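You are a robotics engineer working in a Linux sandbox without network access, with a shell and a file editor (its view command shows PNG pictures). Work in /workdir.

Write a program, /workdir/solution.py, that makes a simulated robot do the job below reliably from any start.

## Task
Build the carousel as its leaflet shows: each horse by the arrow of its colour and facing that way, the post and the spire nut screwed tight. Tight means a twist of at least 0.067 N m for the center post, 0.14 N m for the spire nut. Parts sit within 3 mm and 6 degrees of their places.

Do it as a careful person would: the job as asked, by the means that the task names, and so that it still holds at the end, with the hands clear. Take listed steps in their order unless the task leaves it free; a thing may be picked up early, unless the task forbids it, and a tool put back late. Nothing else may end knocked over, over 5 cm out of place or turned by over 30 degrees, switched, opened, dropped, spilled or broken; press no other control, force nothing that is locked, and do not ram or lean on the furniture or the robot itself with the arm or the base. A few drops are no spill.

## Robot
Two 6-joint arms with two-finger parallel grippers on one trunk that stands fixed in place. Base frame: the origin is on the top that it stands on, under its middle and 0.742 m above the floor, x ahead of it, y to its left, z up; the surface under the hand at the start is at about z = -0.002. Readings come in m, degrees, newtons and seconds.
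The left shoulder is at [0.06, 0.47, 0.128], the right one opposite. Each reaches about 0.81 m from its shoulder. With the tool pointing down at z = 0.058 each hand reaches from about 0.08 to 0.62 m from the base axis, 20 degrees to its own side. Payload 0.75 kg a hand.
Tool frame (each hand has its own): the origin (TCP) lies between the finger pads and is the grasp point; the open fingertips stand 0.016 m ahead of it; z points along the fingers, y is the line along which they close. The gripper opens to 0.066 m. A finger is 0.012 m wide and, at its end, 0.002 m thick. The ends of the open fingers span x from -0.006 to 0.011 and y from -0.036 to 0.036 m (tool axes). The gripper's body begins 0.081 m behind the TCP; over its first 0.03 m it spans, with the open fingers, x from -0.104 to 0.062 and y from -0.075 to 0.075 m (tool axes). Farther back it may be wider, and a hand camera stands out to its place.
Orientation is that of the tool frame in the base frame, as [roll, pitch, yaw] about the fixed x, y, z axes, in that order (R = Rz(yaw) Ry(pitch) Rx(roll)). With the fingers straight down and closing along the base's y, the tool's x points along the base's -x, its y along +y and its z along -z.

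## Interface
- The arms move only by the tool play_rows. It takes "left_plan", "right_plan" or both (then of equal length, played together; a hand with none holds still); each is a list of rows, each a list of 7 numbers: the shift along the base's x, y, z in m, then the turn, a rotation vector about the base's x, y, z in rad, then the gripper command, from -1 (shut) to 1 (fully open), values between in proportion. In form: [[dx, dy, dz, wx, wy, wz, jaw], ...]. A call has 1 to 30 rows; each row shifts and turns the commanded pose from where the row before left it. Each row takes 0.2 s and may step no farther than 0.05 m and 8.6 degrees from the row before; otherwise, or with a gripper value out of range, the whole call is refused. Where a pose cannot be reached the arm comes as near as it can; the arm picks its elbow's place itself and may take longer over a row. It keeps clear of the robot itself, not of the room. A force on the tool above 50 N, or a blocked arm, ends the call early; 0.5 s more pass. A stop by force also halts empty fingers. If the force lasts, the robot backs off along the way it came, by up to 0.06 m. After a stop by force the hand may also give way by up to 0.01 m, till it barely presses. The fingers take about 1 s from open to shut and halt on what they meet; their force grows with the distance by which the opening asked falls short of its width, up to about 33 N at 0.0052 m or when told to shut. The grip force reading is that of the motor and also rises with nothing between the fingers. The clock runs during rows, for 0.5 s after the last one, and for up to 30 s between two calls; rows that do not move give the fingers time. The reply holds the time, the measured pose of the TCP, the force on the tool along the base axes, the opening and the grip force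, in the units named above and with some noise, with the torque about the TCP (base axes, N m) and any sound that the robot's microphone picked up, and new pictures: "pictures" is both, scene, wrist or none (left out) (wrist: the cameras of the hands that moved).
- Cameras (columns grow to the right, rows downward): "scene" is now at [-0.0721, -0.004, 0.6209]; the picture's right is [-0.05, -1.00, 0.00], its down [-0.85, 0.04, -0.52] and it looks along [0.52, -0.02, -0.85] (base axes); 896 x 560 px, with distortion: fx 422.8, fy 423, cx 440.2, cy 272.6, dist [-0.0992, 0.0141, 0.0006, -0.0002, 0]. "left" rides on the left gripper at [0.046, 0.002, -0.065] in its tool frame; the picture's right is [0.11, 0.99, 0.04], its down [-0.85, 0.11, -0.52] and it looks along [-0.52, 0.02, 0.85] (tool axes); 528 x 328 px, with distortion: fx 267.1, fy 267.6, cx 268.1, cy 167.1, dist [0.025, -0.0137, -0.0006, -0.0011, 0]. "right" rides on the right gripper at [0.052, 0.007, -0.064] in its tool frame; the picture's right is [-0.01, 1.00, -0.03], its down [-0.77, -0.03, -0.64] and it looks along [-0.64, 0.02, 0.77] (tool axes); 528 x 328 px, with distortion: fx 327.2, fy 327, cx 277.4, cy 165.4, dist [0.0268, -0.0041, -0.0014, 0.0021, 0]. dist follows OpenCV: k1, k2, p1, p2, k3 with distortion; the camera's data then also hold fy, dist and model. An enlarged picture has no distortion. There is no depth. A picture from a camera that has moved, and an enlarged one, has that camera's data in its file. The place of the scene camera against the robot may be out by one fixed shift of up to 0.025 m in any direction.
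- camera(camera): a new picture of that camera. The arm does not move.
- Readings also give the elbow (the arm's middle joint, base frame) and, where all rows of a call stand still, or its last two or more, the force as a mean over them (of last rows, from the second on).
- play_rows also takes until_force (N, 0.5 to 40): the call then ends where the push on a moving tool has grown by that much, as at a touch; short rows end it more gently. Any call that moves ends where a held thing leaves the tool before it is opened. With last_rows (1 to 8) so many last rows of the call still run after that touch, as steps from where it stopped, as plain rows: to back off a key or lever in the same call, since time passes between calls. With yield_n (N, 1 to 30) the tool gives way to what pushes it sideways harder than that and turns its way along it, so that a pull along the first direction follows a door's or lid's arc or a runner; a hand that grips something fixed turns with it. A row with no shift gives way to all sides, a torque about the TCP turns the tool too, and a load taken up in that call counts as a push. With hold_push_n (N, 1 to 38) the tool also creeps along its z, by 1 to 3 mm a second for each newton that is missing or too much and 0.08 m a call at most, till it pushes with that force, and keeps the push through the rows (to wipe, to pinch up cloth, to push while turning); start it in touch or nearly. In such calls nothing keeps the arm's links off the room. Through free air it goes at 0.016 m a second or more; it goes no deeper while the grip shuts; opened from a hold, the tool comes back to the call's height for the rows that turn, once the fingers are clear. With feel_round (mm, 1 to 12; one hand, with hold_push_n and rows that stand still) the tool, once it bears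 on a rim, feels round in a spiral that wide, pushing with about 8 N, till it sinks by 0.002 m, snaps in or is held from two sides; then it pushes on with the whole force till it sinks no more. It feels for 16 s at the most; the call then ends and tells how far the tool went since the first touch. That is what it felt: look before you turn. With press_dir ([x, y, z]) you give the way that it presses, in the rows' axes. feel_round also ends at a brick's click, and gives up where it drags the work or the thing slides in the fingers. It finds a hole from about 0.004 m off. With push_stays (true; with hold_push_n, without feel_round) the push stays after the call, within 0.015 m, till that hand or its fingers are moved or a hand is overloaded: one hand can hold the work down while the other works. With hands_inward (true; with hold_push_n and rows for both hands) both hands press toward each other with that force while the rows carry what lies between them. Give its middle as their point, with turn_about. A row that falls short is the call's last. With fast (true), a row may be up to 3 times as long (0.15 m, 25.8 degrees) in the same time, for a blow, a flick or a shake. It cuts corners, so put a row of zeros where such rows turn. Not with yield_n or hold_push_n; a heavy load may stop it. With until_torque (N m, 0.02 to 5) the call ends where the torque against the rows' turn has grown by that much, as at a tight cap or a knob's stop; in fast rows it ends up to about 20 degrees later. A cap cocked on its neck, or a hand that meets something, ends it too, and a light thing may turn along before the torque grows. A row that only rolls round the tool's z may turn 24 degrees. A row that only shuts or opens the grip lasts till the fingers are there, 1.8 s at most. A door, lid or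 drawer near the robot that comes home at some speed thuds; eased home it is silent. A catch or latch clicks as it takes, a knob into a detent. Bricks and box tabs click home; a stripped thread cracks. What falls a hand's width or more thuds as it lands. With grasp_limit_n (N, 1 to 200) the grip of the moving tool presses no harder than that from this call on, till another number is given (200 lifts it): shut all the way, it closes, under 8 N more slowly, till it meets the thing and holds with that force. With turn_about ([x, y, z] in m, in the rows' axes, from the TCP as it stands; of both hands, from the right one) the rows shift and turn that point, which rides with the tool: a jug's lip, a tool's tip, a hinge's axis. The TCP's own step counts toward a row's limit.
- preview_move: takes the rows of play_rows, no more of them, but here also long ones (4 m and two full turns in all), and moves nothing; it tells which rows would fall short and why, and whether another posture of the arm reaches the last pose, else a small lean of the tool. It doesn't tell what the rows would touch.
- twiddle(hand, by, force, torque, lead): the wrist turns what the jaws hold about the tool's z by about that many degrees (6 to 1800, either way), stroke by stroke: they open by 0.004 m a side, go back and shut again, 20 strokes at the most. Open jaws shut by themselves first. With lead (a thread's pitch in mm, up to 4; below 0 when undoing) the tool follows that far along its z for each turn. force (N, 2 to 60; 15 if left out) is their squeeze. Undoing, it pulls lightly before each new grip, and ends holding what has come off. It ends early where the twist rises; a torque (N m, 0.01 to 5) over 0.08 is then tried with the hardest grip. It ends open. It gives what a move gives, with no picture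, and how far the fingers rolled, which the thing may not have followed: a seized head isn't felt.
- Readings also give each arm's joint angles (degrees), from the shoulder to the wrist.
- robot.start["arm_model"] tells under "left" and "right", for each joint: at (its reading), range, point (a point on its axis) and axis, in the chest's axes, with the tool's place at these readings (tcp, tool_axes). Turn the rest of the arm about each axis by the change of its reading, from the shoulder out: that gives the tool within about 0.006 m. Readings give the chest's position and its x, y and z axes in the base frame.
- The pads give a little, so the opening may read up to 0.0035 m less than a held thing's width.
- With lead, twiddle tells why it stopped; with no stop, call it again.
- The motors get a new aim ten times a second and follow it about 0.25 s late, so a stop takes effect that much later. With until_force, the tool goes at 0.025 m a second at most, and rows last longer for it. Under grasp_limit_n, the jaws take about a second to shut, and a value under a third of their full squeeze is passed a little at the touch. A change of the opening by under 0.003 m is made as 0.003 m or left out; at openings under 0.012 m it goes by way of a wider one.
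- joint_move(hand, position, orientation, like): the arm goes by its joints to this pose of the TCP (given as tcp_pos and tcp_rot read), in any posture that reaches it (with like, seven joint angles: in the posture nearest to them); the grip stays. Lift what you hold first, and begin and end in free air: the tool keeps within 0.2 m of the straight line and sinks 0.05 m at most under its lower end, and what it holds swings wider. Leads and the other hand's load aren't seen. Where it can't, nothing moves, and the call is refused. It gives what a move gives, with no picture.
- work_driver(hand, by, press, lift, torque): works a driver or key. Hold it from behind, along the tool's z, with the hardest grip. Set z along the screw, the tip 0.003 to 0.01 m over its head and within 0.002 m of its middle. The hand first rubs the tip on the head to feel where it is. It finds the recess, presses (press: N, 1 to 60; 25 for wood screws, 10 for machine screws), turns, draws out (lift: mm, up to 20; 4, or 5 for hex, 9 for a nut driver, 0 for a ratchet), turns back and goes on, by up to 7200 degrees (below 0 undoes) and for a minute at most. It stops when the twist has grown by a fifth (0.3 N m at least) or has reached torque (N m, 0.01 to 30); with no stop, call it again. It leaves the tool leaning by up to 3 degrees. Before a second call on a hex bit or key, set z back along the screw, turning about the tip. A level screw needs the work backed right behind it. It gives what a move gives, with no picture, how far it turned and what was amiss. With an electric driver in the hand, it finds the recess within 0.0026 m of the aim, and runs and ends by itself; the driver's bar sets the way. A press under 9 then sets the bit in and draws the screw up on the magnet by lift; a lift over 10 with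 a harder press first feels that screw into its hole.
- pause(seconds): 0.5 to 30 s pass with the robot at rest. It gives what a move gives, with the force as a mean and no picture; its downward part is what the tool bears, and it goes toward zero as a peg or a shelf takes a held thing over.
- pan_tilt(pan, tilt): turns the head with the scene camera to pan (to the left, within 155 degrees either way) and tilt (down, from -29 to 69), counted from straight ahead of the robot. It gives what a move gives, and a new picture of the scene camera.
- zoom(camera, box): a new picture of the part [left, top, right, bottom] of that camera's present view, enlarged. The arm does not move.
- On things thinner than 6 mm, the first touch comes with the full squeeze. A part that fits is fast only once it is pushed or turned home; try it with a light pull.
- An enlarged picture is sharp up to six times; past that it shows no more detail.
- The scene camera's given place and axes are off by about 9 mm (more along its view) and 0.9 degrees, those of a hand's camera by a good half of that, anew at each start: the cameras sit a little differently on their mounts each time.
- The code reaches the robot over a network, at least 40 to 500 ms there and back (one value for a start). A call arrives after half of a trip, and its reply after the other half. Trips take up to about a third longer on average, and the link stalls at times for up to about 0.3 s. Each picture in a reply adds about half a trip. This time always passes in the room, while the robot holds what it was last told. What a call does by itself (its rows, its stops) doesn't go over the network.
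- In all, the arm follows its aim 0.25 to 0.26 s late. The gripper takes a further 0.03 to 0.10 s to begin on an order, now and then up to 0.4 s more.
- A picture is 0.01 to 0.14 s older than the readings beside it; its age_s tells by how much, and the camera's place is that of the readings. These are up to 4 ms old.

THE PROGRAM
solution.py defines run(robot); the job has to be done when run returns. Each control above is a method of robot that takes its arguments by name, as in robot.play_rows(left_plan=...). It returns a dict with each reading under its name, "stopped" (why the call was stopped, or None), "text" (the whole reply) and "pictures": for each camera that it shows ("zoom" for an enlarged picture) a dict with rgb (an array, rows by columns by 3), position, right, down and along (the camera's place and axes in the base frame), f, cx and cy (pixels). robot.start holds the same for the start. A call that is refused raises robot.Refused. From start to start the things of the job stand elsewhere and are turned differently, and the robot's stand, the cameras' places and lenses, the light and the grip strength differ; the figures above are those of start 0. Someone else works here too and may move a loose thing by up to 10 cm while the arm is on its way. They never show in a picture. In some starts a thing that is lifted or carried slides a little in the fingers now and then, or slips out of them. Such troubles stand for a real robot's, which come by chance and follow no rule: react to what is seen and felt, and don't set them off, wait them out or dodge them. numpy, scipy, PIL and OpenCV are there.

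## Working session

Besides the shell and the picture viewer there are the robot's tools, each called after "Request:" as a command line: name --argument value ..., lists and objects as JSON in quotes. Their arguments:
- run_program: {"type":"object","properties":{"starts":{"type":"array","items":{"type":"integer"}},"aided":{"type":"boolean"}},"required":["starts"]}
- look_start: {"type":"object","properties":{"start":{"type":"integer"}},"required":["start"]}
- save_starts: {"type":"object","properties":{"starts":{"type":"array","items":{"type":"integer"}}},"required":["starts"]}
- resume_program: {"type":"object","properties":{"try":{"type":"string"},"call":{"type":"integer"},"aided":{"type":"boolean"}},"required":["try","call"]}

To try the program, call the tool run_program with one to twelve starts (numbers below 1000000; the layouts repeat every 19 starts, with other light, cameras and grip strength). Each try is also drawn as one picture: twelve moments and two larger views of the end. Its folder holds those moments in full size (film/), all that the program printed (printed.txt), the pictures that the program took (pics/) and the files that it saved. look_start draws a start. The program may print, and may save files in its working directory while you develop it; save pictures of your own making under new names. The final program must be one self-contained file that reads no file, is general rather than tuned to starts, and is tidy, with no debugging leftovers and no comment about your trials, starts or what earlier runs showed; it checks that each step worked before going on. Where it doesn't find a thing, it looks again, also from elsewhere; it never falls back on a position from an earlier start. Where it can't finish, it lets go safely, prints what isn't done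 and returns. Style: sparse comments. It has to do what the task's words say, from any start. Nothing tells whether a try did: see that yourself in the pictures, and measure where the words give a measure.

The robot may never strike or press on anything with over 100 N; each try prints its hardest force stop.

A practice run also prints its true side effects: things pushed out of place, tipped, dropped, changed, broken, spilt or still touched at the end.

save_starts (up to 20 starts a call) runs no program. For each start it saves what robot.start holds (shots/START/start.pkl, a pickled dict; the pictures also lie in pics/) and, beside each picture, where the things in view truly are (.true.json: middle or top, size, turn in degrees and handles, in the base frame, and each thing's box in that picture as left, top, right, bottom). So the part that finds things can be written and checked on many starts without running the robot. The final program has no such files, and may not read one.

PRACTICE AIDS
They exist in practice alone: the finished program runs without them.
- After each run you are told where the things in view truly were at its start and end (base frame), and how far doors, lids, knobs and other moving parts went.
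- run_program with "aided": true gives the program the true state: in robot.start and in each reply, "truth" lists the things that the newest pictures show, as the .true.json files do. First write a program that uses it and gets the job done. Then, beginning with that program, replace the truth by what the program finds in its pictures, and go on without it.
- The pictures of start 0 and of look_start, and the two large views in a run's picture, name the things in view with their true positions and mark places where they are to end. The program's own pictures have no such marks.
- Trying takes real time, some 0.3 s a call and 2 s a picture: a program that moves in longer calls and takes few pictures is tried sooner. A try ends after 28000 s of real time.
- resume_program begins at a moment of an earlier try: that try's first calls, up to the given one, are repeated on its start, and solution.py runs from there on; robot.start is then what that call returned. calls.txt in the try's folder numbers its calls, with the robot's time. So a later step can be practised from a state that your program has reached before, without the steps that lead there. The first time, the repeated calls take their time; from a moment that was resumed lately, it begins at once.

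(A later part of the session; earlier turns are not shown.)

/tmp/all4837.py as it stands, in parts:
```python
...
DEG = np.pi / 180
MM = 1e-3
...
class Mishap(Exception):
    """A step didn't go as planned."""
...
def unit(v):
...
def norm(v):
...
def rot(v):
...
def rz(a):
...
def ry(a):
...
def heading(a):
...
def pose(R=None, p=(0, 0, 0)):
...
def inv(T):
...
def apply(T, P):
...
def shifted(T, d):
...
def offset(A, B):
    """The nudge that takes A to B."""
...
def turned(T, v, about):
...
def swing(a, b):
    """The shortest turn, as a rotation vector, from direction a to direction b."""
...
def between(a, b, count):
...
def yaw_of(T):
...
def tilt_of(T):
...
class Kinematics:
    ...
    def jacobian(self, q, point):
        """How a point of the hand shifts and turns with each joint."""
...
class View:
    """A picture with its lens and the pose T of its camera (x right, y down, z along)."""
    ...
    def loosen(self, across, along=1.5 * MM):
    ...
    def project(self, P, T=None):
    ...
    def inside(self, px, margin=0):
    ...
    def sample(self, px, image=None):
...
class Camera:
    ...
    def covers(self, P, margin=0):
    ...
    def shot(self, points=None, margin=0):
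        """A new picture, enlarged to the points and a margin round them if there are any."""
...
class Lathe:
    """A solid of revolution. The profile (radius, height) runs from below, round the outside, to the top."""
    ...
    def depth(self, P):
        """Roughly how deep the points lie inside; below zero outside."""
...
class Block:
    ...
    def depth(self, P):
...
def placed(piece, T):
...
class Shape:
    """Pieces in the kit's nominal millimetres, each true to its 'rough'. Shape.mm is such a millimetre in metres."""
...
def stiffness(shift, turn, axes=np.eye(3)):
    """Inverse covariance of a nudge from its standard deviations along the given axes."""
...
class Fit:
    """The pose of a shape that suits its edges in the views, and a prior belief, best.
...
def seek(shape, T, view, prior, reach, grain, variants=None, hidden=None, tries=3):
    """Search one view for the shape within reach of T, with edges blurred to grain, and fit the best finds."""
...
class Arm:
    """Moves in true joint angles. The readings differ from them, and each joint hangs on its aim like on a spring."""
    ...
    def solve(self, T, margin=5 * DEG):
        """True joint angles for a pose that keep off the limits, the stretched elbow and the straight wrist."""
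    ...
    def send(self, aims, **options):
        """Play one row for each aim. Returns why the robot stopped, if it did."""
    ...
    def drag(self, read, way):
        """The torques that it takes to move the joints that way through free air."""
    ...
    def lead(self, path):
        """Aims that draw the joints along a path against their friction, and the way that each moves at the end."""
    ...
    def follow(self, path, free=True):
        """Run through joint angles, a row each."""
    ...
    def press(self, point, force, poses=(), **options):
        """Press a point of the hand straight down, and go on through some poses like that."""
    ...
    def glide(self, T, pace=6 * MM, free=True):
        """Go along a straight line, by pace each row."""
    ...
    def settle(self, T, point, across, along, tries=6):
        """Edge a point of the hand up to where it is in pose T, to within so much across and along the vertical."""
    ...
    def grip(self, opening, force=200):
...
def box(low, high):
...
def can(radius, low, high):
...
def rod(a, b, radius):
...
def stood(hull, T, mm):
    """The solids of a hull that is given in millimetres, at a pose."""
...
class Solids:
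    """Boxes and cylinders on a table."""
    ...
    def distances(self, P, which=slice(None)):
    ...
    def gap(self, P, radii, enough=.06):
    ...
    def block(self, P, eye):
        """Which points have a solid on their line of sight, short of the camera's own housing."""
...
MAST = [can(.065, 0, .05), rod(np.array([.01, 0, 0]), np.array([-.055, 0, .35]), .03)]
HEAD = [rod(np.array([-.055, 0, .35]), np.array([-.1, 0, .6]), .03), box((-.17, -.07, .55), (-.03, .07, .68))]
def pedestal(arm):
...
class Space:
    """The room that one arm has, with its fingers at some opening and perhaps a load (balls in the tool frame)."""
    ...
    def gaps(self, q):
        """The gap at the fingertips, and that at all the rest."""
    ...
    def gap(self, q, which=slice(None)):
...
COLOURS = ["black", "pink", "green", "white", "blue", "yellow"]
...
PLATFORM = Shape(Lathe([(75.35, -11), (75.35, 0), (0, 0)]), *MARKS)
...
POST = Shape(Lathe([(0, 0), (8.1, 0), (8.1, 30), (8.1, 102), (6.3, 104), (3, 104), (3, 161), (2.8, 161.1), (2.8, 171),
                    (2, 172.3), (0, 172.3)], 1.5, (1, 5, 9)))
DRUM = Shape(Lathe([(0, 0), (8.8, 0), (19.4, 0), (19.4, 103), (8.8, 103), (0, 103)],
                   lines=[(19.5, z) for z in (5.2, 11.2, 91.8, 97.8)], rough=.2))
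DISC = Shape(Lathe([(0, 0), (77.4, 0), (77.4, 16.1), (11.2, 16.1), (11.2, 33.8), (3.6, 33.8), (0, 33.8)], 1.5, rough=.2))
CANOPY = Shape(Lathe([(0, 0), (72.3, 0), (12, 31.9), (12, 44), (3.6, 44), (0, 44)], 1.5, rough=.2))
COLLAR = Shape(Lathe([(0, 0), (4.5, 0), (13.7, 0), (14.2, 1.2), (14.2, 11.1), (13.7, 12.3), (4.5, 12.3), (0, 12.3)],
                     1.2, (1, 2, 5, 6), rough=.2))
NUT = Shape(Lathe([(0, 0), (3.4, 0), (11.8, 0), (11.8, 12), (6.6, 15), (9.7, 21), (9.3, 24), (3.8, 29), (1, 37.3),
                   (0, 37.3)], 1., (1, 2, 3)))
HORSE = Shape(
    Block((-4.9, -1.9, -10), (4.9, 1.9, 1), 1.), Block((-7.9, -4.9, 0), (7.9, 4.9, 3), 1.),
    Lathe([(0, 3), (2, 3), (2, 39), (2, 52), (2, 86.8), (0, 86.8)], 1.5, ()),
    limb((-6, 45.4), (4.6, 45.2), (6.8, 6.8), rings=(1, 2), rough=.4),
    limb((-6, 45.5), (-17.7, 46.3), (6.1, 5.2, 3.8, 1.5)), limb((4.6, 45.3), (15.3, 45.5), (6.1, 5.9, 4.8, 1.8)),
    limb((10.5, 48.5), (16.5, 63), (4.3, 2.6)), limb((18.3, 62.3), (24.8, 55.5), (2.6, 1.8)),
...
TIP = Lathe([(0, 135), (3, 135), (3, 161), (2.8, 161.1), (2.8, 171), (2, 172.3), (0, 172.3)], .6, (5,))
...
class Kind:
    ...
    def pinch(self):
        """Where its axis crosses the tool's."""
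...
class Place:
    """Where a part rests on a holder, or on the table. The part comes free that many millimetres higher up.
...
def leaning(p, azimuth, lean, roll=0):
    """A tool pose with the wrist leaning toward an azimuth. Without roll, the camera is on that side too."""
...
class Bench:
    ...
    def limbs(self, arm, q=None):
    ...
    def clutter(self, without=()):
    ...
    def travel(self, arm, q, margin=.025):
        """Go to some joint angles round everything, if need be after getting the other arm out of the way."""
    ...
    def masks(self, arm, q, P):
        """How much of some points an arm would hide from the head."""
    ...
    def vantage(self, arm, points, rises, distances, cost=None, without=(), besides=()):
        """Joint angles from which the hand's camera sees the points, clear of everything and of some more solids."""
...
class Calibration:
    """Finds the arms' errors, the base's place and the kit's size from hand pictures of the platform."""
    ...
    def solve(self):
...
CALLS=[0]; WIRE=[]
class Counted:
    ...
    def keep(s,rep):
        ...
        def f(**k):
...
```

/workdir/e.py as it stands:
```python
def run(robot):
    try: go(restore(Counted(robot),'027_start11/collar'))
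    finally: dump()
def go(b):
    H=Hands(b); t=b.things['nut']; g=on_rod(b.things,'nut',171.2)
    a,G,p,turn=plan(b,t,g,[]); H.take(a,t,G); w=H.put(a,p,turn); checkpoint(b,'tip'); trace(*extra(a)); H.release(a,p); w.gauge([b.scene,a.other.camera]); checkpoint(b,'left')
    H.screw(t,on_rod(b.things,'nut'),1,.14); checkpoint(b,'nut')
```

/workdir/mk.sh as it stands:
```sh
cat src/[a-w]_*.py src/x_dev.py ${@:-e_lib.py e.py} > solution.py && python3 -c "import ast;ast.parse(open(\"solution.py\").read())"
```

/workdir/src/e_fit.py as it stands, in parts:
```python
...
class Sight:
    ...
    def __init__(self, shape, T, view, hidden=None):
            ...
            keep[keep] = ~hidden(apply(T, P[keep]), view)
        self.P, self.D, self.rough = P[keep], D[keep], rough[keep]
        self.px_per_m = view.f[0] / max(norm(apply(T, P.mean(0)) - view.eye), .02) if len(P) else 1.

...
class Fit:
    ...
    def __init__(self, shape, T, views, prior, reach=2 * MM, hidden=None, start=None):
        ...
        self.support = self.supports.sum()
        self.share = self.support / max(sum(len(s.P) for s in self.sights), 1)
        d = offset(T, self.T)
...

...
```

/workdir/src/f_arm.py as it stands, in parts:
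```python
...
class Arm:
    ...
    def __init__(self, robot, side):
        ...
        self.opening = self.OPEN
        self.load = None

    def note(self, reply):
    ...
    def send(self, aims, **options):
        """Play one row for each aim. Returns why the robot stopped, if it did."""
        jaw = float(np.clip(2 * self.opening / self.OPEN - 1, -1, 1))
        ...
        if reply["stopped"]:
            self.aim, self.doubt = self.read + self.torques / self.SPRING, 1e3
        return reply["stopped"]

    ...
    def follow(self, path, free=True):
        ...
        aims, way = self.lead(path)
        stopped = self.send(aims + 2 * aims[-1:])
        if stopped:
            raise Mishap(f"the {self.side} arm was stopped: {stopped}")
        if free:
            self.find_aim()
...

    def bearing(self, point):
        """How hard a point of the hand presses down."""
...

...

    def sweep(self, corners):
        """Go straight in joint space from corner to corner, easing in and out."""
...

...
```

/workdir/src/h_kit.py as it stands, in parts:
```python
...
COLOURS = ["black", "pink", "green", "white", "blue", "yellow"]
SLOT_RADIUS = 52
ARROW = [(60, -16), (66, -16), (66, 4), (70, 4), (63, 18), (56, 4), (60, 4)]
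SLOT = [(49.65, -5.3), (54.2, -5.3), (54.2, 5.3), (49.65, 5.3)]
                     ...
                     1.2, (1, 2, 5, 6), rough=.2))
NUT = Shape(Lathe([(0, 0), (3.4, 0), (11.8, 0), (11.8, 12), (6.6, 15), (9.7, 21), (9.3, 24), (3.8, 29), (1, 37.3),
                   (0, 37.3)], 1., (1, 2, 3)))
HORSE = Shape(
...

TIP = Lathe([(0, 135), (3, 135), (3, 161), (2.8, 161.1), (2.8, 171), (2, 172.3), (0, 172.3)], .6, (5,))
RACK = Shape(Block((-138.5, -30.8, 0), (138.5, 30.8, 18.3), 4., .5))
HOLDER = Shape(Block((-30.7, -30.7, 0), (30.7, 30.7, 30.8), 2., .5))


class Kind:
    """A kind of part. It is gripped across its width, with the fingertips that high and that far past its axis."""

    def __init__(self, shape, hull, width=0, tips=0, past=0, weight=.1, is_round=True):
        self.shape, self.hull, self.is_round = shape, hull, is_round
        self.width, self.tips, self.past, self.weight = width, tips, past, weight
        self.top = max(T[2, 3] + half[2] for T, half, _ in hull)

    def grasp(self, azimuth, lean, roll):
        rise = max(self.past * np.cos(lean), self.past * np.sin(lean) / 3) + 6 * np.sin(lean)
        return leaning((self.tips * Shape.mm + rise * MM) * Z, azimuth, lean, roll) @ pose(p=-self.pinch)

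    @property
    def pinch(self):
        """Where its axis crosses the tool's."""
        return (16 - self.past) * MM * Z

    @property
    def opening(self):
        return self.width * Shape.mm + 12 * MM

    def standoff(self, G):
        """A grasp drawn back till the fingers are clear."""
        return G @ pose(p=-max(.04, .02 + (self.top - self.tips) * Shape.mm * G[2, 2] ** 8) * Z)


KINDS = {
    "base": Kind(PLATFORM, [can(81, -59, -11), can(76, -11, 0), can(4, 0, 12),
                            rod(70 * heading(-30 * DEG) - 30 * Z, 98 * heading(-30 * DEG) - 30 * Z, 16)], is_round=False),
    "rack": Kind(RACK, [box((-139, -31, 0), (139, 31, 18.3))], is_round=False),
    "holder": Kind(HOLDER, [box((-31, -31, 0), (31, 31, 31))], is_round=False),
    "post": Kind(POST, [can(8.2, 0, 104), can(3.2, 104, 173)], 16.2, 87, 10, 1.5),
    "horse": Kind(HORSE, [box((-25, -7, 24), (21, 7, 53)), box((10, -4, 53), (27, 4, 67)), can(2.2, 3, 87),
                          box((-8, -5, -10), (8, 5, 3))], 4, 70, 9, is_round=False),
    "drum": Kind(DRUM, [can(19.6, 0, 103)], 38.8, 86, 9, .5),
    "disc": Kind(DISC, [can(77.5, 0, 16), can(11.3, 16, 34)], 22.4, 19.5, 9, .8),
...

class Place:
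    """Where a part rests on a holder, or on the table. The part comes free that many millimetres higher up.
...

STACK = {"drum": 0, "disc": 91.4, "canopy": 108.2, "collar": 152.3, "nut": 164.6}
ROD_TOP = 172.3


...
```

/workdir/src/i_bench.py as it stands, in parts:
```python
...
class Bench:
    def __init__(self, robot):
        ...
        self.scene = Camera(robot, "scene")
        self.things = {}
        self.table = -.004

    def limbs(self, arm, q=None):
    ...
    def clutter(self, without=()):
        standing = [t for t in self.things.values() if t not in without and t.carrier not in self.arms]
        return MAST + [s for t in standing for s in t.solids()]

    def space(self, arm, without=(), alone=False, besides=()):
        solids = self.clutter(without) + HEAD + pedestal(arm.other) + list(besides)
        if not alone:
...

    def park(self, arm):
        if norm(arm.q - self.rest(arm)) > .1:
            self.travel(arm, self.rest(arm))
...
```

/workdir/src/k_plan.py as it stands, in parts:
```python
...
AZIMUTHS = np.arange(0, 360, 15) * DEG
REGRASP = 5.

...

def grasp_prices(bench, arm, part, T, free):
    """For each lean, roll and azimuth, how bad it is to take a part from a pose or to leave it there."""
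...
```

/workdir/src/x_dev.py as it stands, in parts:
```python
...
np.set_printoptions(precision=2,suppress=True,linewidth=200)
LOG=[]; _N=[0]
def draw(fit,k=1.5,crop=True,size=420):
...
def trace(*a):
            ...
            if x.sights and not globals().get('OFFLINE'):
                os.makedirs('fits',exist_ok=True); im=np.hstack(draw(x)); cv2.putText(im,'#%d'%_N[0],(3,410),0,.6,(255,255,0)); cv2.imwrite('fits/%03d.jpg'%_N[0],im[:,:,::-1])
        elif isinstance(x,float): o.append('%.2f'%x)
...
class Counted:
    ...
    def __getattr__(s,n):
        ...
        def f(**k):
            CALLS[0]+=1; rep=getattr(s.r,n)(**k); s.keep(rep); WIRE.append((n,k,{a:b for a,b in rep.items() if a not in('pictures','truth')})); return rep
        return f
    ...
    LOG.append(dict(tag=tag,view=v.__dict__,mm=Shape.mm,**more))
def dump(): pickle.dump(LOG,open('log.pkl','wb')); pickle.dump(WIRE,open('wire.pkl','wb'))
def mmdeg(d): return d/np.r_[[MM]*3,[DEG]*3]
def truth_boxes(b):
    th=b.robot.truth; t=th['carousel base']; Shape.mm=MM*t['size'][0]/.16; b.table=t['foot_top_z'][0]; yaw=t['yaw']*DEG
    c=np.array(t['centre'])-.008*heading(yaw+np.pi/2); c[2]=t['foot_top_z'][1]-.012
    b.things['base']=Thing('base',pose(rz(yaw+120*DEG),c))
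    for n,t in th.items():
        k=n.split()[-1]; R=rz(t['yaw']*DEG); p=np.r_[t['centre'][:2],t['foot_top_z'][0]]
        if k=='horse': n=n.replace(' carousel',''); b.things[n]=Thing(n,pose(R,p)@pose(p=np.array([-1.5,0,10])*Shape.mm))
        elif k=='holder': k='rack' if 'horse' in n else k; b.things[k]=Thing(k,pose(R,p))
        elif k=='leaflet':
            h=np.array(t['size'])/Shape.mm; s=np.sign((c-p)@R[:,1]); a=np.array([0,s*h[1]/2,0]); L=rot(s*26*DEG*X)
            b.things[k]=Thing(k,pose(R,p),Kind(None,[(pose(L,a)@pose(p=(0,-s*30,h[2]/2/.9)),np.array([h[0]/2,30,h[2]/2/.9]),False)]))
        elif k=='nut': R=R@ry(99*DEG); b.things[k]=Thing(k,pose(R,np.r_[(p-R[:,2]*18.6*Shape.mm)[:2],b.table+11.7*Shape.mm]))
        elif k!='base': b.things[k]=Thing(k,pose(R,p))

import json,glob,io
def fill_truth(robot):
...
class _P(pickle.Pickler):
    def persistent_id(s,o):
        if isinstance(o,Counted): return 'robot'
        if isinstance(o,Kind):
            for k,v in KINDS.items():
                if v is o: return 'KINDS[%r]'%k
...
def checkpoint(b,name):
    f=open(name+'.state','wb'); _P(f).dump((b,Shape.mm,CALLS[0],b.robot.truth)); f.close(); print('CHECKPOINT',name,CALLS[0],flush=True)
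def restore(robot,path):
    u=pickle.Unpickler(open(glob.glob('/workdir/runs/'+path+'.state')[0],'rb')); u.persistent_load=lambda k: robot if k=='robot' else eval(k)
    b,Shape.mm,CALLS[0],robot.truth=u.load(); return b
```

```bash
cd /workdir && python3 - <<'E'
from sub import *
cut('h','TIP = Lathe','class Place:','''TIP = Lathe([(0, 135), (3, 135), (3, 161), (2.8, 161.1), (2.8, 171), (2, 172.3), (0, 172.3)], .6, (5,))
RACK = Shape(Block((-138.5, -30.8, 0), (138.5, 30.8, 18.3), 4., .5))
HOLDER = Shape(Block((-30.7, -30.7, 0), (30.7, 30.7, 30.8), 2., .5))
SLANT = pose(ry(29 * DEG))
LEAFLET = Shape(placed(Block((0, -212, 0), (2, 212, 300)), SLANT))


class Kind:
    """A kind of thing. It can rest on the table in some poses, and looks the same after a share of a turn, or any (0).

    A part is gripped across a width, with the fingertips at a height and a way past its axis."""

    def __init__(self, shape, hull, tints, symmetry=0., rests=(pose(),), grip=(0, 0, 0), weight=.1):
        self.shape, self.hull, self.tints, self.rests, self.weight = shape, hull, tints.split(), rests, weight
        self.symmetry, self.is_round = symmetry, not symmetry
        self.width, self.tips, self.past = grip
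        self.top = max(T[2, 3] + half[2] for T, half, _ in hull)

    @property
    def opening(self):
        return self.width * Shape.mm + 12 * MM

    def fills(self, gap):
        return abs(gap + MM - self.width * Shape.mm) < 2 * MM + .07 * gap


def lying(turn, height):
    return pose(rot(turn * DEG), height * Z)


KINDS = {
    "base": Kind(PLATFORM, [can(81, -59, -11), can(76, -11, 0), can(4, 0, 12),
                            rod(70 * heading(-30 * DEG) - 30 * Z, 98 * heading(-30 * DEG) - 30 * Z, 16)],
                 "wood red", 1 / 6, [pose(p=59 * Z)]),
    "leaflet": Kind(LEAFLET, [(SLANT @ pose(p=(22, 0, 155)), np.array([32, 240, 175]), False)], "cream", 1),
    "rack": Kind(RACK, [box((-139, -31, 0), (139, 31, 18.3))], "wood", 1 / 2),
    "holder": Kind(HOLDER, [box((-31, -31, 0), (31, 31, 31))], "wood", 1 / 4),
    "post": Kind(POST, [can(8.2, 0, 104), can(3.2, 104, 173)], "brass", 0, [pose(), lying(90 * Y, 8.1)], (16.2, 87, 10), 1.5),
    "horse": Kind(HORSE, [box((-25, -7, 24), (21, 7, 53)), box((10, -4, 53), (27, 4, 67)), can(2.2, 3, 87),
                          box((-8, -5, -10), (8, 5, 3))], "brass red", 1, [lying(88 * X, 5), lying(-88 * X, 5)], (4, 70, 9)),
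    "drum": Kind(DRUM, [can(19.6, 0, 103)], "cream brass", 0, [pose(), lying(90 * Y, 19.4)], (38.8, 86, 9), .5),
    "disc": Kind(DISC, [can(77.5, 0, 16), can(11.3, 16, 34)], "cream", grip=(22.4, 19.5, 9), weight=.8),
    "canopy": Kind(CANOPY, [can(72.5 - 7.5 * i, max(4 * i - 3, 0), 4 * i + 1) for i in range(8)] + [can(12, 29, 44)],
                   "red cream", grip=(23.5, 33.5, 6), weight=.5),
    "collar": Kind(COLLAR, [can(14.3, 0, 12.3)], "teal", 0, [pose(), lying(90 * Y, 14.2)], (28, 2.5, 5)),
    "nut": Kind(NUT, [can(11.8, 0, 12), can(9.7, 12, 27), can(3, 27, 37.3)], "brass", 0, [pose(), lying(99 * Y, 11.7)],
                (23.2, 2.5, 5), .3)}


class Grasp:
    """A tool pose T in the frame of a part, whose axis crosses the tool's at the pinch. Going back clears the part."""

    def __init__(self, kind, azimuth, lean, roll):
        steep = lean < 55 * DEG
        past = kind.past if steep else min(kind.past, 3.5 + kind.width / 8)
        rise = max(past * np.cos(lean), past * np.sin(lean) / 3) + 6 * np.sin(lean)
        self.pinch = (16 - past) * MM * Z
        self.T = leaning((kind.tips * Shape.mm + rise * MM) * Z, azimuth, lean, roll) @ pose(p=-self.pinch)
        self.back = pose(p=-np.clip(steep * (kind.top - kind.tips) * Shape.mm / np.cos(lean) + .02, .045, .12) * Z)


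class Thing:
    """Something on the table. Its pose follows the hand or the other thing that carries it."""

    def __init__(self, name):
        self.name, self.kind = name, KINDS[name.split()[-1]]
        self.carrier, self.local = None, np.eye(4)
        self.found = False
        self.sunk = 0.  # how far it must be lifted to come free

    @property
    def T(self):
        return self.carrier.T @ self.local if self.carrier else self.local

    @T.setter
    def T(self, T):
        self.local = inv(self.carrier.T) @ T if self.carrier else T

    def pass_to(self, carrier, sunk=0.):
        T = self.T
        self.carrier, self.sunk = carrier, sunk
        self.T = T

    def solids(self, T=None):
        return stood(self.kind.hull, self.T if T is None else T, Shape.mm)

    def belief(self, shift, lift, tilt, yaw):
        """How firmly its pose is known. A round thing's turn about its own axis stays as it is."""
        H = stiffness([shift, shift, lift], [tilt, tilt, yaw])
        H[3:, 3:] += 1e8 * self.kind.is_round * np.outer(self.T[:3, 2], self.T[:3, 2])
        return H

    def points(self):
        """Points that span it."""
        return np.vstack([apply(A, np.vstack([np.diag(half), -np.diag(half)])) for A, half, _ in self.solids()])


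''')
sub('h','''

STACK = {''','''
    def holds(self, part, slack=2.5 * MM):
        miss = offset(self.T, part.T)
        turn = norm(swing(self.T[:3, 2], part.T[:3, 2]) if part.kind.is_round else miss[3:])
        return part.carrier is self.holder and norm(miss[:2]) < 2.5 * MM and abs(miss[2]) < slack and turn < 5 * DEG


STACK = {''')
cut('h','STACK = {',None,'''STACK = {"drum": 0, "disc": 91.4, "canopy": 108.2, "collar": 152.3, "nut": 164.3}
ROD_TOP = 172.3
''')
sub('h','SLOT_RADIUS = 52\n','')
sub('h','''NUT = Shape(Lathe([(0, 0), (3.4, 0), (11.8, 0), (11.8, 12), (6.6, 15), (9.7, 21), (9.3, 24), (3.8, 29), (1, 37.3),
                   (0, 37.3)], 1., (1, 2, 3)))''','''NUT = Shape(Lathe([(0, 0), (3.4, 0), (11.7, 0), (11.7, 11.4), (6.4, 15), (9.7, 21), (9.5, 23.6), (3.8, 29), (1, 37.3),
                   (0, 37.3)], 1., (1, 2, 3, 6), rough=.25))''')
sub('i','''        self.things = {}
        self.table = -.004
''','''        self.things = {name: Thing(name) for name in THINGS}
        self.arrows = dict(zip(COLOURS, range(6)))
        self.table, self.outline, self.fences = -.004, None, []

    def standing(self, without=()):
        return [t for t in self.things.values() if t.found and t not in without and t.carrier not in self.arms]

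    def slot(self, index, turn=0):
        return Place(self.things["base"], pose(rz(index * 60 * DEG)) @ pose(rz(np.pi / 2 + turn), 51.93 * X), 10)

    def home(self, part, short=0):
        """A part's place on the carousel, or so many millimetres short of it."""
        base, post = self.things["base"], self.things["post"]
        if part is post:
            return Place(base, pose(p=short * Z), 12 - short)
        if part.name not in STACK:
            return self.slot(self.arrows[part.name.split()[0]])
        if part.name == "drum":
            return Place(base, pose(), ROD_TOP, 104, POST, [post])
        below, height = self.things[list(STACK)[list(STACK).index(part.name) - 1]], STACK[part.name] + short
        at = pose(p=[*below.local[:2, 3] / Shape.mm, STACK[below.name]])
        marks = Shape(TIP, *[placed(piece, at) for piece in below.kind.shape.pieces])
        return Place(base, pose(p=height * Z), ROD_TOP - height, None, marks, [post, below])

    def seats(self, part):
        """The free slots or holes that take a part."""
        seats, rack, holder = [], self.things["rack"], self.things["holder"]
        if part.name == "post":
            seats = [Place(holder, pose(p=6 * Z), 25)]
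        elif part.name.endswith("horse"):
            for i, turn in itertools.product(range(6), (0, np.pi)):
                seats += [Place(rack, pose(rz(np.pi / 2 + turn), (46.1 * (i - 2.5), 0, 18.3)), 10), self.slot(i, turn)]
        taken = [t.T[:3, 3] for t in self.standing() if t.kind is part.kind]
        return [s for s in seats if s.holder.found and all(norm(s.T[:3, 3] - p) > .012 for p in taken)]

    def inland(self, P):
        """How far points lie inside the table's outline."""
        inward = unit(np.roll(self.outline, -1, 0) - self.outline)[:, ::-1] * [-1, 1]
        return np.min(P[..., :2] @ inward.T - np.sum(self.outline * inward, 1), -1)
''')
sub('i','''        standing = [t for t in self.things.values() if t not in without and t.carrier not in self.arms]
        return MAST + [s for t in standing for s in t.solids()]''','''        return MAST + [s for t in self.standing(without) for s in t.solids()]''')
sub('i','self.clutter(without) + HEAD + pedestal(arm.other) + list(besides)','self.clutter(without) + HEAD + self.fences + pedestal(arm.other) + list(besides)')
sub('h','ARROW = [','''HORSES = [colour + " horse" for colour in ("green", "pink", "black", "yellow", "blue", "white")]
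THINGS = ["base", "leaflet", "rack", *HORSES, "holder", "post", "canopy", "disc", "drum", "collar", "nut"]
ARROW = [''')

open('src/k_survey.py','w').write('''

# ---------------------------------------------------------------- finding the things

# Against the table, in logarithms: red over green, blue over green, and brightness.
TINTS = {"wood": (.42, -.52, -.1), "brass": (.34, -.9, -.45), "cream": (.17, -.23, .5), "red": (.85, -.1, 0),
         "teal": (-.48, -.13, -.13), "black": (.25, -.25, -.95), "pink": (.56, -.05, .3), "green": (-.4, -.6, -.3),
         "white": (.18, -.25, .5), "blue": (-.3, .35, -.15), "yellow": (.33, -1.1, .1)}


def tints_of(view):
    r, g, b = np.moveaxis(np.log(cv2.GaussianBlur(view.rgb.astype(np.float32), (0, 0), .8) + 4), 2, 0)
    return np.dstack([r - g, b - g, (r + g + b) / 3])


def unlikeness(tints, name):
    """Shade and gloss change how bright and how deep a colour is far more than its hue."""
    d, hue = tints - TINTS[name], np.array(TINTS[name][:2])
    deep, off = d[..., :2] @ unit(hue), d[..., :2] @ (unit(hue)[::-1] * [1, -1])
    return (deep / (.03 + .28 * norm(hue))) ** 2 + (off / (.06 + .12 * norm(hue))) ** 2 + (d[..., 2] / .4) ** 2


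def spin(T, about, turns):
    return [turned(T, a * Z, about) for a in turns]


def filling(shape, points, count):
    """Points spread through a shape, and points just outside it."""
    low, high = points.min(0), points.max(0)
    P = np.random.default_rng(2).uniform(low, high, (40000, 3))
    inner = P[shape.depth(np.eye(4), P) > 0][:count]
    outer = inner.mean(0) + np.vstack([k * (inner - inner.mean(0)) for k in (1.2, 1.5)])
    return inner, outer[shape.depth(np.eye(4), outer) < -2 * MM]


class Overview:
    """A wide picture, in which colours suggest where a thing may be."""

    def __init__(self, bench, camera):
        self.bench, self.camera, self.view = bench, camera, camera.shot()
        self.px = np.stack(np.meshgrid(*[np.arange(1, n, 3.) for n in self.view.size]), -1)
        self.ground = self.view.on_level(self.px, bench.table)
        self.near = norm(self.ground[..., :2] - [.2, 0]) < .85
        tints = tints_of(self.view)
        middle = self.bare() & (norm((self.ground[..., :2] - [.27, 0]) * [2, 1]) < .4)
        seen = self.view.sample(self.px, tints)[middle if middle.sum() > 200 else self.near]
        self.cloth = np.median(seen, 0)
        self.cloth = np.median(seen[np.argsort(norm(seen - self.cloth))[:len(seen) // 2]], 0)
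        self.tints = tints - self.cloth

    def bare(self):
        """Where neither the robot nor a known thing is in the way."""
        bare, screen = self.near.copy(), self.bench.screen()
        bare[self.near] = ~np.concatenate([screen(P, self.view) for P in np.array_split(self.ground[self.near], 40)])
        return bare

    def table(self):
        tints = self.view.sample(self.px, cv2.GaussianBlur(self.tints, (0, 0), 2))
        labels = ndimage.label(ndimage.binary_opening(self.near & (norm(tints * [1, 1, .1]) < .1), iterations=2))[0]
        sizes = np.bincount(labels.ravel())
        return self.ground[(labels > 0) & (sizes[labels] > .1 * sizes[1:].max())]

    def suggest(self, thing, shape, tints, level):
        """Poses on a level, and their middles, that put a shape where the picture has its colours; the best first."""
        like = np.exp(-.5 * np.min([unlikeness(self.tints, name) for name in tints], 0)).astype(np.float32)
        bare = cv2.resize(self.bare().astype(np.float32), self.view.size) if level == self.bench.table else 1 + 0 * like
        maps = np.pad(np.dstack([np.minimum(2 * like, 1) * bare, bare])[1:-1, 1:-1], ((1, 1), (1, 1), (0, 0)))
        px = np.argwhere(cv2.GaussianBlur(maps[..., 0], (0, 0), 2) > .2)[:, ::-1]
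        px = np.random.default_rng(3).permutation(px)[:6000]
        inner, outer = filling(shape, apply(inv(thing.T), thing.points()), 150 if shape is LEAFLET else 50)
        finds = []
        for rest in thing.kind.rests if len(px) else []:
            rest = pose(rest[:3, :3], rest[:3, 3] * Shape.mm + level * Z)
            middle = apply(rest, inner.mean(0))
            at = self.view.on_level(px, middle[2])
            at = at[self.bench.inland(at) > -.03 - .2 * (shape is LEAFLET)][:1500]
            share = thing.kind.symmetry if tilt_of(rest) < .1 else 1
            for T in spin(shifted(rest, -middle), 0 * Z, np.arange(0, 360 * share + 1, 9) * DEG) if len(at) else []:
                a, b = (self.view.sample(self.view.project(at[:, None] + apply(T, P)), maps).mean(1) for P in (inner, outer))
                score = a[:, 0] / (a[:, 1] + .2) - .6 * b[:, 0] / (b[:, 1] + .2)
                finds += [(score[i], shifted(T, at[i]), at[i]) for i in np.argsort(-score)[:500] if score[i] > .12]
        finds.sort(key=lambda f: -f[0])
        apart = max(1.5 * norm(inner.std(0)[:2]), .015)
        while finds:
            score, T, middle = finds[0]
            trace("  suggest", thing.name, float(score), middle * 1000)
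            yield T, middle
            finds = [f for f in finds if norm(f[2] - middle) > apart or abs(f[1][2, :3] - T[2, :3]).max() > .1]


class Survey:
    def __init__(self, bench):
        self.bench, self.base = bench, bench.things["base"]
        self.before = None

    def fence(self, overview):
        """There may be walls, so the hands stay over the table and the robot's own feet."""
        def outline(P):
            return cv2.approxPolyDP(cv2.convexHull(P[:, :2].astype(np.float32)), .015, True)[:, 0].astype(float)

        bench, table = self.bench, overview.table()
        own = [c + .19 * heading(a) for a in np.arange(8) * np.pi / 4
               for arm in bench.arms for c in (arm.kin.shoulder - .1 * X, arm.kin.shoulder + .18 * X)]
        bench.outline, corners = outline(table), outline(np.vstack([table, own]))
        bench.fences = [s for a, b in zip(corners, np.roll(corners, -1, 0)) for s in stood(
            [box((0, -.2, -.1), (norm(b - a), 0, 1))], pose(rz(np.arctan2(*(b - a)[::-1])), [*a, 0]), 1)]

    def built(self, thing):
        """A thing's shape and colours, with the round parts that are on it if it is the base."""
        parts = [t for t in self.bench.standing() if t.carrier is thing is self.base and t.kind.is_round]
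        pieces = [placed(p, pose(t.local[:3, :3], t.local[:3, 3] / Shape.mm)) for t in parts for p in t.kind.shape.pieces]
        tints = [name for t in [thing] + parts for name in t.kind.tints] + thing.name.split()[:-1]
        return Shape(*thing.kind.shape.pieces, *pieces) if parts else thing.kind.shape, set(tints)

    def match(self, thing, view, reach, variants=None, lift=1.5 * MM):
        """Fit a thing near its present pose, to within reach."""
        screen = self.bench.screen([t for t in self.bench.things.values() if thing in (t, t.carrier)])
        shape, grain = self.built(thing)[0], MM * (1 + (np.ptp(thing.points(), axis=0)[:2].max() > .1))
        loose = stiffness([reach, reach, lift], [.02, .02, 3 if variants else .1])
        thing.T = seek(shape, thing.T, view, loose, reach, grain, variants, screen).T
        fit = Fit(shape, thing.T, [view], thing.belief(3 * MM, lift, .01, .03), 2 * grain, screen)
        trace("  match", thing.name, fit, fit.T[:3, 3] * 1000, "yaw %.0f" % (yaw_of(fit.T) / DEG))
        thing.T = fit.T
        return fit

    def read_arrows(self, view, cloth):
        """Turn the base's frame so that the black arrow comes first. Returns whether the colours were as they should be."""
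        tints, costs = tints_of(view) - cloth, np.zeros((6, 6))
        for i in range(6):
            P = apply(self.base.T @ pose(rz(i * 60 * DEG)), np.array([(63, y, 0) for y in range(-13, 11)]) * Shape.mm)
            P = P[~self.bench.screen([self.base])(P, view) & view.inside(view.project(P))]
            if len(P) > 8:
                costs[i] = [np.log1p(unlikeness(np.median(view.sample(view.project(P), tints), 0), c)) for c in COLOURS]
                trace("  arrow", np.median(view.sample(view.project(P), tints), 0), COLOURS[costs[i].argmin()])
        if costs.any(1).all() and not any(t.carrier is self.base for t in self.bench.standing()):
            places = linear_sum_assignment(costs.T)[1]
            self.bench.arrows = dict(zip(COLOURS, (places - places[0]) % 6))
        turn = np.argmin([costs[(np.array(list(self.bench.arrows.values())) + k) % 6, range(6)].sum() for k in range(6)])
        self.base.T = self.base.T @ pose(rz(turn * 60 * DEG))

    def on_level(self, thing, overview, level, tries):
        shape, tints = self.built(thing)
        for T, middle in itertools.islice(overview.suggest(thing, shape, tints, level), tries):
            thing.T = T
            if shape is LEAFLET:
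                return True
            radius = norm(thing.points() - middle).max()
            share = thing.kind.symmetry if tilt_of(T) < .1 else 1
            variants = spin(T, middle, np.arange(-np.pi * share, np.pi * share, (2 * MM + .03 * radius) / radius))
            view, lift = overview.camera.shot(middle, 1.1 * radius + .015), 1.5 * MM
            if not self.bench.calibrated:
                lift = .05 if thing is self.base else .008
                if thing is self.base:
                    variants = [shifted(V, k * (middle - view.eye)) for V in variants for k in np.linspace(-.12, .12, 9)]
            fit = self.match(thing, view, .012 + .15 * radius, variants, lift)
            if fit.share > .5 and fit.support > 45:
                if thing is self.base:
                    self.read_arrows(view, overview.cloth)
                return True
        return False

    def in_seats(self, parts, seats, overview):
        """Look for lost parts of one kind in some seats. Horses are told apart by the colours of their bodies."""
        probe, finds, views = parts[0], [], {}
        for seat in seats:
            probe.T = seat.T
            key = tuple(seat.T[:3, 3].round(3))
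            views[key] = view = views.get(key) or overview.camera.shot(probe.points(), .012)
            fit = self.match(probe, view, 4 * MM)
            if fit.share > .45 and fit.support > 40:
                body = apply(fit.T, np.array([(x, 0, 46) for x in (-14, -12, -10, 9, 11, 13)] + [(13, 0, 54), (15, 0, 59)]) * Shape.mm)
                finds.append((fit.share, key, seat, fit.T, np.median(view.sample(view.project(body), tints_of(view)), 0) - overview.cloth))
        finds = list({f[1]: f for f in sorted(finds, key=lambda f: f[0])}.values())
        costs = [[np.log1p(unlikeness(f[4], p.name.split()[0])) - 5 * f[0] if p.name in HORSES else -f[0] for f in finds] for p in parts]
        for i, k in zip(*linear_sum_assignment(np.reshape(costs, (len(parts), -1)))):
            seat, parts[i].T, parts[i].found = finds[k][2], finds[k][3], True
            parts[i].pass_to(seat.holder, seat.free)
            trace("  seated", parts[i].name, finds[k][4], float(finds[k][0]))

    def search(self, overview, names, tries=4):
        """Look for those of some things that are lost. Returns the names of those that still are."""
        bench = self.bench
        for thing in map(bench.things.get, names):
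            for holder in ("rack", "holder", "base") if bench.calibrated else ():
                seats = bench.seats(thing) + [seat for seat in thing.headed if thing.name not in HORSES]
                if not thing.found:
                    self.in_seats([t for t in bench.things.values() if t.kind is thing.kind and not t.found],
                                  [seat for seat in seats if seat.holder.name == holder], overview)
            levels = [bench.table] + [self.base.T[2, 3]] * bool(thing.headed)
            thing.found = thing.found or any(self.on_level(thing, overview, level, tries) for level in levels)
        return [name for name in names if not bench.things[name].found and name != "leaflet"]

    def first(self):
        """Find the big things roughly, with the head turned so that it sees them."""
        bench = self.bench
        for turn in (None, (0, 60), (25, 58), (-25, 58), (0, 69), (0, 48)):
            if turn:
                bench.scene.lens = View(bench.robot.pan_tilt(pan=turn[0], tilt=turn[1])["pictures"]["scene"])
            for thing in bench.things.values():
                thing.found = False
            overview = Overview(bench, bench.scene)
            self.fence(overview)
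            if self.search(overview, ["base"]):
                continue
            eye, at = overview.view.eye, self.base.T[:3, 3]
            scale = (eye[2] - bench.table) / (eye[2] - at[2] + 59 * Shape.mm)
            self.base.T, Shape.mm = shifted(self.base.T, (scale - 1) * (at - eye)), Shape.mm * scale
            if len(self.search(overview, ["leaflet", "rack", "holder", "canopy", "disc", "drum"])) < 2:
                return
        raise Mishap("the kit isn't in sight")

    def register(self):
        """Put the head's camera right by the platform, which the hands have measured."""
        scene = self.bench.scene
        view = scene.shot(self.base.T[:3, 3], .13)
        variants = [shifted(self.base.T, k * (self.base.T[:3, 3] - view.eye)) for k in (-.04, -.02, 0, .02, .04)]
        fit = seek(PLATFORM, self.base.T, view, stiffness(.03, .03), .05, 2 * MM, variants, self.bench.screen([self.base]))
        trace("scene", fit, mmdeg(offset(self.base.T, fit.T)), Shape.mm * 1000)
        if fit.share < .5:
            raise Mishap("the head and the hands don't agree on the platform")
        scene.fix = inv(scene.lens.told) @ self.base.T @ inv(fit.T) @ view.T
        self.bench.table, self.bench.calibrated = self.base.T[2, 3] - 59 * Shape.mm, True
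        for thing in self.bench.standing([self.base]):
            thing.found = False

    def recheck(self, thing):
        """Whether a thing is still where it was. What the hands measured stays, unless it has plainly shifted."""
        T = thing.T
        fit = self.match(thing, self.bench.scene.shot(thing.points(), .015), 4 * MM if thing.carrier else 8 * MM)
        seen, miss = len(fit.sights[0].P) > (120 if thing.name in HORSES else 60), offset(T, fit.T)
        if not seen or thing.carrier or fit.share < .5 or (norm(miss[:3]) < 4 * MM and norm(miss[3:]) < 3 * DEG):
            thing.T = T
        return not seen or fit.share > .42

    def refresh(self, needed, doubted=()):
        """With the arms drawn back, see what has changed, and find it again."""
        bench = self.bench
        for arm in bench.arms:
            bench.park(arm)
        overview = Overview(bench, bench.scene)
        if self.before is None:
            self.fence(overview)
        else:
            changed = (norm(cv2.GaussianBlur(overview.tints - self.before, (0, 0), 1)) > .2).astype(np.float32)
            for thing in bench.standing():
                P = apply(thing.T, np.vstack(filling(thing.kind.shape, apply(inv(thing.T), thing.points()), 100)))
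                share = overview.view.sample(overview.view.project(P), changed).mean()
                if thing.name == "leaflet":
                    thing.found = share < .1
                elif (share > .05 or thing in doubted) and (thing.carrier is None or thing.carrier.found) and not self.recheck(thing):
                    thing.found = False
                    thing.pass_to(None)
        self.before = overview.tints
        self.search(overview, THINGS)
        for spot in [t.T[:3, 3] for t in needed if t.headed] + [(x, y, 0) for x in (.4, .18) for y in (0, .3, -.3)]:
            for arm in sorted(bench.arms, key=lambda a: norm(a.kin.shoulder - spot)):
                q = None if all(t.found for t in needed) else bench.vantage(arm, [*spot[:2], .07], (80, 60, 45), (.3, .36))
                if q is not None and not arm.load:
                    arm.grip(Arm.OPEN)
                    bench.travel(arm, q, .04)
                    self.search(Overview(bench, arm.camera), THINGS, 2)
                    bench.park(arm)
        for thing in needed:
            if not thing.found:
                raise Mishap(f"the {thing.name} isn't to be found")
''')
sub('h',"        self.sunk = 0.  # how far it must be lifted to come free\n","        self.sunk = 0.  # how far it must be lifted to come free\n        self.headed = []  # where it may have ended up after it was taken\n")
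sub('i',"-.004, None, []\n","-.004, None, []\n        self.calibrated = False\n")

cut('src/k_plan.py','def grasp_prices',None,'''class Planner:
    def __init__(self, bench, part):
        self.bench, self.part = bench, part
        self.spaces = [Space(arm, bench.space(arm, [part], alone=True).solids, part.kind.opening) for arm in bench.arms]
        own, balls = Solids(part.solids(np.eye(4))), self.spaces[0].balls
        grasps = {(i, roll, k): Grasp(part.kind, AZIMUTHS[k], LEANS[i], roll * np.pi)
                  for i, roll, k in np.ndindex(len(LEANS), 2, len(AZIMUTHS))}
        self.grasps = {key: g for key, g in grasps.items() if own.gap(apply(g.T, balls[:, :3]), balls[:, 3]) > 1.5 * MM}

    def price(self, space, T, tool, back, free):
        """How bad it is to take the part from a pose, or to leave it there, with the tool like that."""
        arm = space.arm
        qs = list(itertools.takewhile(lambda q: q is not None, map(arm.solve, [tool, shifted(tool, (free + .015) * Z), tool @ back])))
        if len(qs) < 3 or np.ptp(qs, axis=0).max() > 75 * DEG:
            return np.inf
        tips, rest = space.gaps(qs[0])
        if tips < .5 * MM or rest < 2 * MM or (rest := min(rest, space.gaps(qs[1])[1], space.gaps(qs[2])[1])) < 2 * MM:
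            return np.inf
        return (max(awkwardness(arm, q) for q in qs) + beyond(4 * MM - tips, 3 * MM) + beyond(15 * MM - rest, 7 * MM)
                + .5 * self.bench.masks(arm, qs[1], T[:3, 3] + np.outer([free, free + .012], Z)))

    def prices(self, T, free):
        """For each arm, lean, roll and azimuth."""
        prices = np.full((2, len(LEANS), 2, len(AZIMUTHS)), np.inf)
        for (side, space), (key, grasp) in itertools.product(enumerate(self.spaces), self.grasps.items()):
            prices[side][key] = self.price(space, T, T @ grasp.T, grasp.back, free) + beyond(LEANS[key[0]], 80 * DEG)
        return prices

    def relays(self):
        """Places where the part can wait for another grasp: free seats, or clear spots on the table."""
        bench, part = self.bench, self.part
        places = bench.seats(part)
        rests = [T for T in part.kind.rests if (not places if tilt_of(T) < .1 else tilt_of(part.T) > 1 or part.carrier in bench.arms)]
        P = np.array([(x, y, bench.table + .015) for x in np.arange(.05, .55, .02) for y in np.arange(-.4, .41, .02)])
        solids = Solids(bench.clutter([part]) + pedestal(bench.arms[0]) + pedestal(bench.arms[1]))
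        room = np.min([solids.distances(P).min(1), solids.distances(P + .06 * Z).min(1), bench.inland(P)], 0)
        room[solids.block(P, bench.scene.T[:3, 3]) | ~bench.scene.covers(P, 30)] = 0
        left, right = (np.abs(norm((P - arm.kin.shoulder)[:, :2]) - .4) for arm in bench.arms)
        for rest in rests:
            rest = pose(rest[:3, :3], rest[:3, 3] * Shape.mm)
            points = apply(rest @ inv(part.T), part.points()) * [1, 1, 0]
            spare = room - norm(points - points.mean(0)).max()
            for i in {np.argmax(np.minimum(spare, .07) - .3 * far - (spare < .02)) for far in (left, right, np.maximum(left, right))}:
                if spare[i] > .02:
                    T = shifted(rest, P[i] - .015 * Z - points.mean(0))
                    places += [Place(None, V) for V in spin(T, P[i], np.arange(0, 6, 1.57 if tilt_of(T) > .1 else 6))]
        return places

    def leg(self, a, b):
        """The best way between two places with these prices: its price, arm, grasp and the part's turn on arrival."""
        both = np.array([a + np.roll(b, -n, -1) for n in range(len(AZIMUTHS) if self.part.kind.is_round else 1)])
        turn, side, *key = np.unravel_index(both.argmin(), both.shape)
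        return both.min(), self.bench.arms[side], self.grasps.get(tuple(key)), AZIMUTHS[turn]

    def leg_in_hand(self, place):
        arm = self.part.carrier
        space, turns = self.spaces[self.bench.arms.index(arm)], AZIMUTHS if self.part.kind.is_round else [0]
        prices = [self.price(space, place.T, place.T @ pose(rz(a)) @ inv(self.part.local), arm.grasp.back, place.free) for a in turns]
        return min(prices), arm, arm.grasp, turns[np.argmin(prices)]

    def way(self, goal):
        """The first leg of the best way to a place: the arm, its grasp, the part's turn on arrival, and where it ends."""
        part, held = self.part, self.part.carrier in self.bench.arms
        places, prices = [None, goal], [None if held else self.prices(part.T, part.sunk)]
        for direct in (True, False):
            places += [] if direct else self.relays()
            prices += [self.prices(place.T, place.free) for place in places[len(prices):]]
            legs, costs = {}, np.zeros((len(places),) * 2)
            for i, j in itertools.product(range(len(places)), range(1, len(places))):
                legs[i, j] = self.leg_in_hand(places[j]) if prices[i] is None else self.leg(prices[i], prices[j])
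                costs[j, i] = legs[i, j][0] + REGRASP
            totals, after = dijkstra(costs, indices=1, return_predecessors=True)
            if totals[0] < 2.2 * REGRASP:
                break
        if np.isinf(totals[0]):
            raise Mishap(f"no hand can bring the {part.name} to its place")
        trace("plan", part.name, totals[0] - REGRASP, legs[0, after[0]][1].side, "lean %d" % round(180 - tilt_of(legs[0, after[0]][2].T) / DEG), "relay" * int(after[0] > 1))
        return *legs[0, after[0]][1:], places[after[0]]

    def strokes(self):
        """The arm, lean, roll and the first and last azimuth for turning the upright part clockwise."""
        prices = self.prices(pose(p=self.part.T[:3, 3]), -.01)
        options = [(prices[side, i, roll, k - np.arange(count + 1)].max() + 6 / count + count * LEANS[i] ** 2 / 4,
                    side, LEANS[i], roll * np.pi, AZIMUTHS[k], AZIMUTHS[k] - AZIMUTHS[count])
                   for side, i, roll, k in np.argwhere(prices < 10) for count in range(2, 11)]
        price, side, *stroke = min(options, default=(np.inf, 0))
        if np.isinf(price):
            raise Mishap(f"no hand can turn the {self.part.name}")
        trace("strokes", price, side, np.array(stroke) / DEG)
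        return self.bench.arms[side], *stroke
''')
import os; os.rename('src/k_plan.py','src/l_plan.py'); os.remove('src/n_screw.py')
sub('l','REGRASP = 5.','REGRASP = 3.')

open('src/m_work.py','w').write('''

# ---------------------------------------------------------------- taking, placing and screwing

class Watch:
    """Cameras trained on a place. Each is tied to the place's marks, so that they all agree there."""

    def __init__(self, bench, place, part):
        self.bench, self.place, self.part = bench, place, part
        self.on_rod = len(place.marked) > 1
        self.cameras, self.ties = [bench.scene], {}

    @property
    def mouth(self):
        return self.place.T[:3, 3] + self.place.free * Z

    def post(self, arm, poses):
        """Bring the other hand's camera to where it sees the place from the side, while an arm works in some poses."""
        bench, other, path = self.bench, arm.other, arm.path(poses)
        solids = [s for q in path for s in bench.limbs(arm, q)]
        if arm.load:
            solids += self.part.solids(shifted(poses[-1] @ self.part.local, .03 * Z))
        points = self.mouth + np.outer([-.004 if self.on_rod else -.009, 0, .012], Z)
        eye = (poses[-1] @ arm.mount if bench.masks(arm, path[-1], points) > .5 else bench.scene.T)[:3, 3]
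        first = unit((eye - self.mouth) * [1, 1, 0])
        if other.opening < Arm.OPEN:
            bench.park(other)
            other.grip(Arm.OPEN)
        q = bench.vantage(other, points, (8, 16, 26) if self.on_rod else (22, 32, 44), (.2, .24, .29, .36),
                          lambda way: 1.5 * abs(way @ first), [self.part] + self.place.marked, solids)
        if q is not None:
            bench.travel(other, q)
            self.cameras = [bench.scene, other.camera]
        self.views(self.cameras, self.mouth)

    def views(self, cameras, points):
        points = np.vstack([self.mouth + .035 * np.array([X, -X, Y, -Y, -Z]), points])
        holder, views = self.place.holder, [camera.shot(points, .006) for camera in cameras]
        for view in views:
            told, *tie = self.ties.get(view.camera, [0])
            if np.allclose(told, view.T, atol=2e-4):
                view.T, view.slack = tie
            else:
                view.loosen(.8 * MM if view.camera.arm else 3 * MM)
        if holder:
            belief = holder.belief(1.5 * MM, .01 * MM, 1e-4, 1e-4 if self.on_rod else .03)
            for reach in (4 * MM, 9 * MM):
                fit = Fit(self.place.marks, holder.T, views, belief, reach, self.bench.screen(self.place.marked))
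                trace("  marks", fit, mmdeg(offset(holder.T, fit.T))[[0, 1, 5]], *fit.shifts * 1000)
                if fit.share > .55 or fit.count < 40:
                    break
            if fit.share < .42 and fit.count >= 40:
                raise Mishap(f"the {holder.name} isn't where it was")
            holder.T = fit.T
            for view, shift, slack in zip(views, fit.shifts, fit.slacks):
                view.T, view.slack = shifted(view.T, -shift), slack
                self.ties[view.camera] = view.camera.T, view.T, view.loosen(.12 * MM).slack
        return views

    def gauge(self, *more, doubt=3 * MM):
        """Measure the part, with more cameras if given. Returns how far it is beside its place, and how far above."""
        part, shape = self.part, self.part.kind.shape
        views = self.views(self.cameras + list(more), part.points())
        belief, screen = part.belief(doubt, doubt, 12 * doubt, 16 * doubt), self.bench.screen([part])
        fit = Fit(shape, part.T, views, belief, 4 * MM, screen)
        if part.carrier in self.bench.arms and (doubt > 3 * MM or fit.share < .55):
            tool = part.carrier.T @ pose(p=part.carrier.grasp.pinch)
            slid = [turned(part.T, a * DEG * tool[:3, 1], tool[:3, 3]) for a in range(-24, 25, 3)]
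            belief, view = part.belief(.01, .01, .3, .3), max(fit.sights, key=lambda s: len(s.P)).view
            start = seek(shape, part.T, view, belief, .012, MM, slid, screen, 2).T
            fit = max(fit, Fit(shape, part.T, views, belief, 5 * MM, screen, start), key=lambda f: f.share + .04 * (f is fit))
        trace("  gauge", fit, mmdeg(offset(part.T, fit.T)), "at", mmdeg(offset(self.place.T, fit.T))[:3], "tilt %.1f" % (tilt_of(fit.T) / DEG))
        if fit.share < .42 or fit.support < 25:
            raise Mishap(f"the {part.name} isn't where it should be")
        part.T = fit.T
        miss = part.T[:3, 3] - self.place.T[:3, 3]
        return norm(miss[:2]), miss[2]


def locate(bench, arm, part):
    """Measure a part from the hand that is about to take it."""
    views = [arm.camera.shot(part.points(), .02).loosen(0), bench.scene.shot(part.points(), .02).loosen(3 * MM)]
    belief, screen = part.belief(6 * MM, 1.5 * MM, .02, .1), bench.screen([part])
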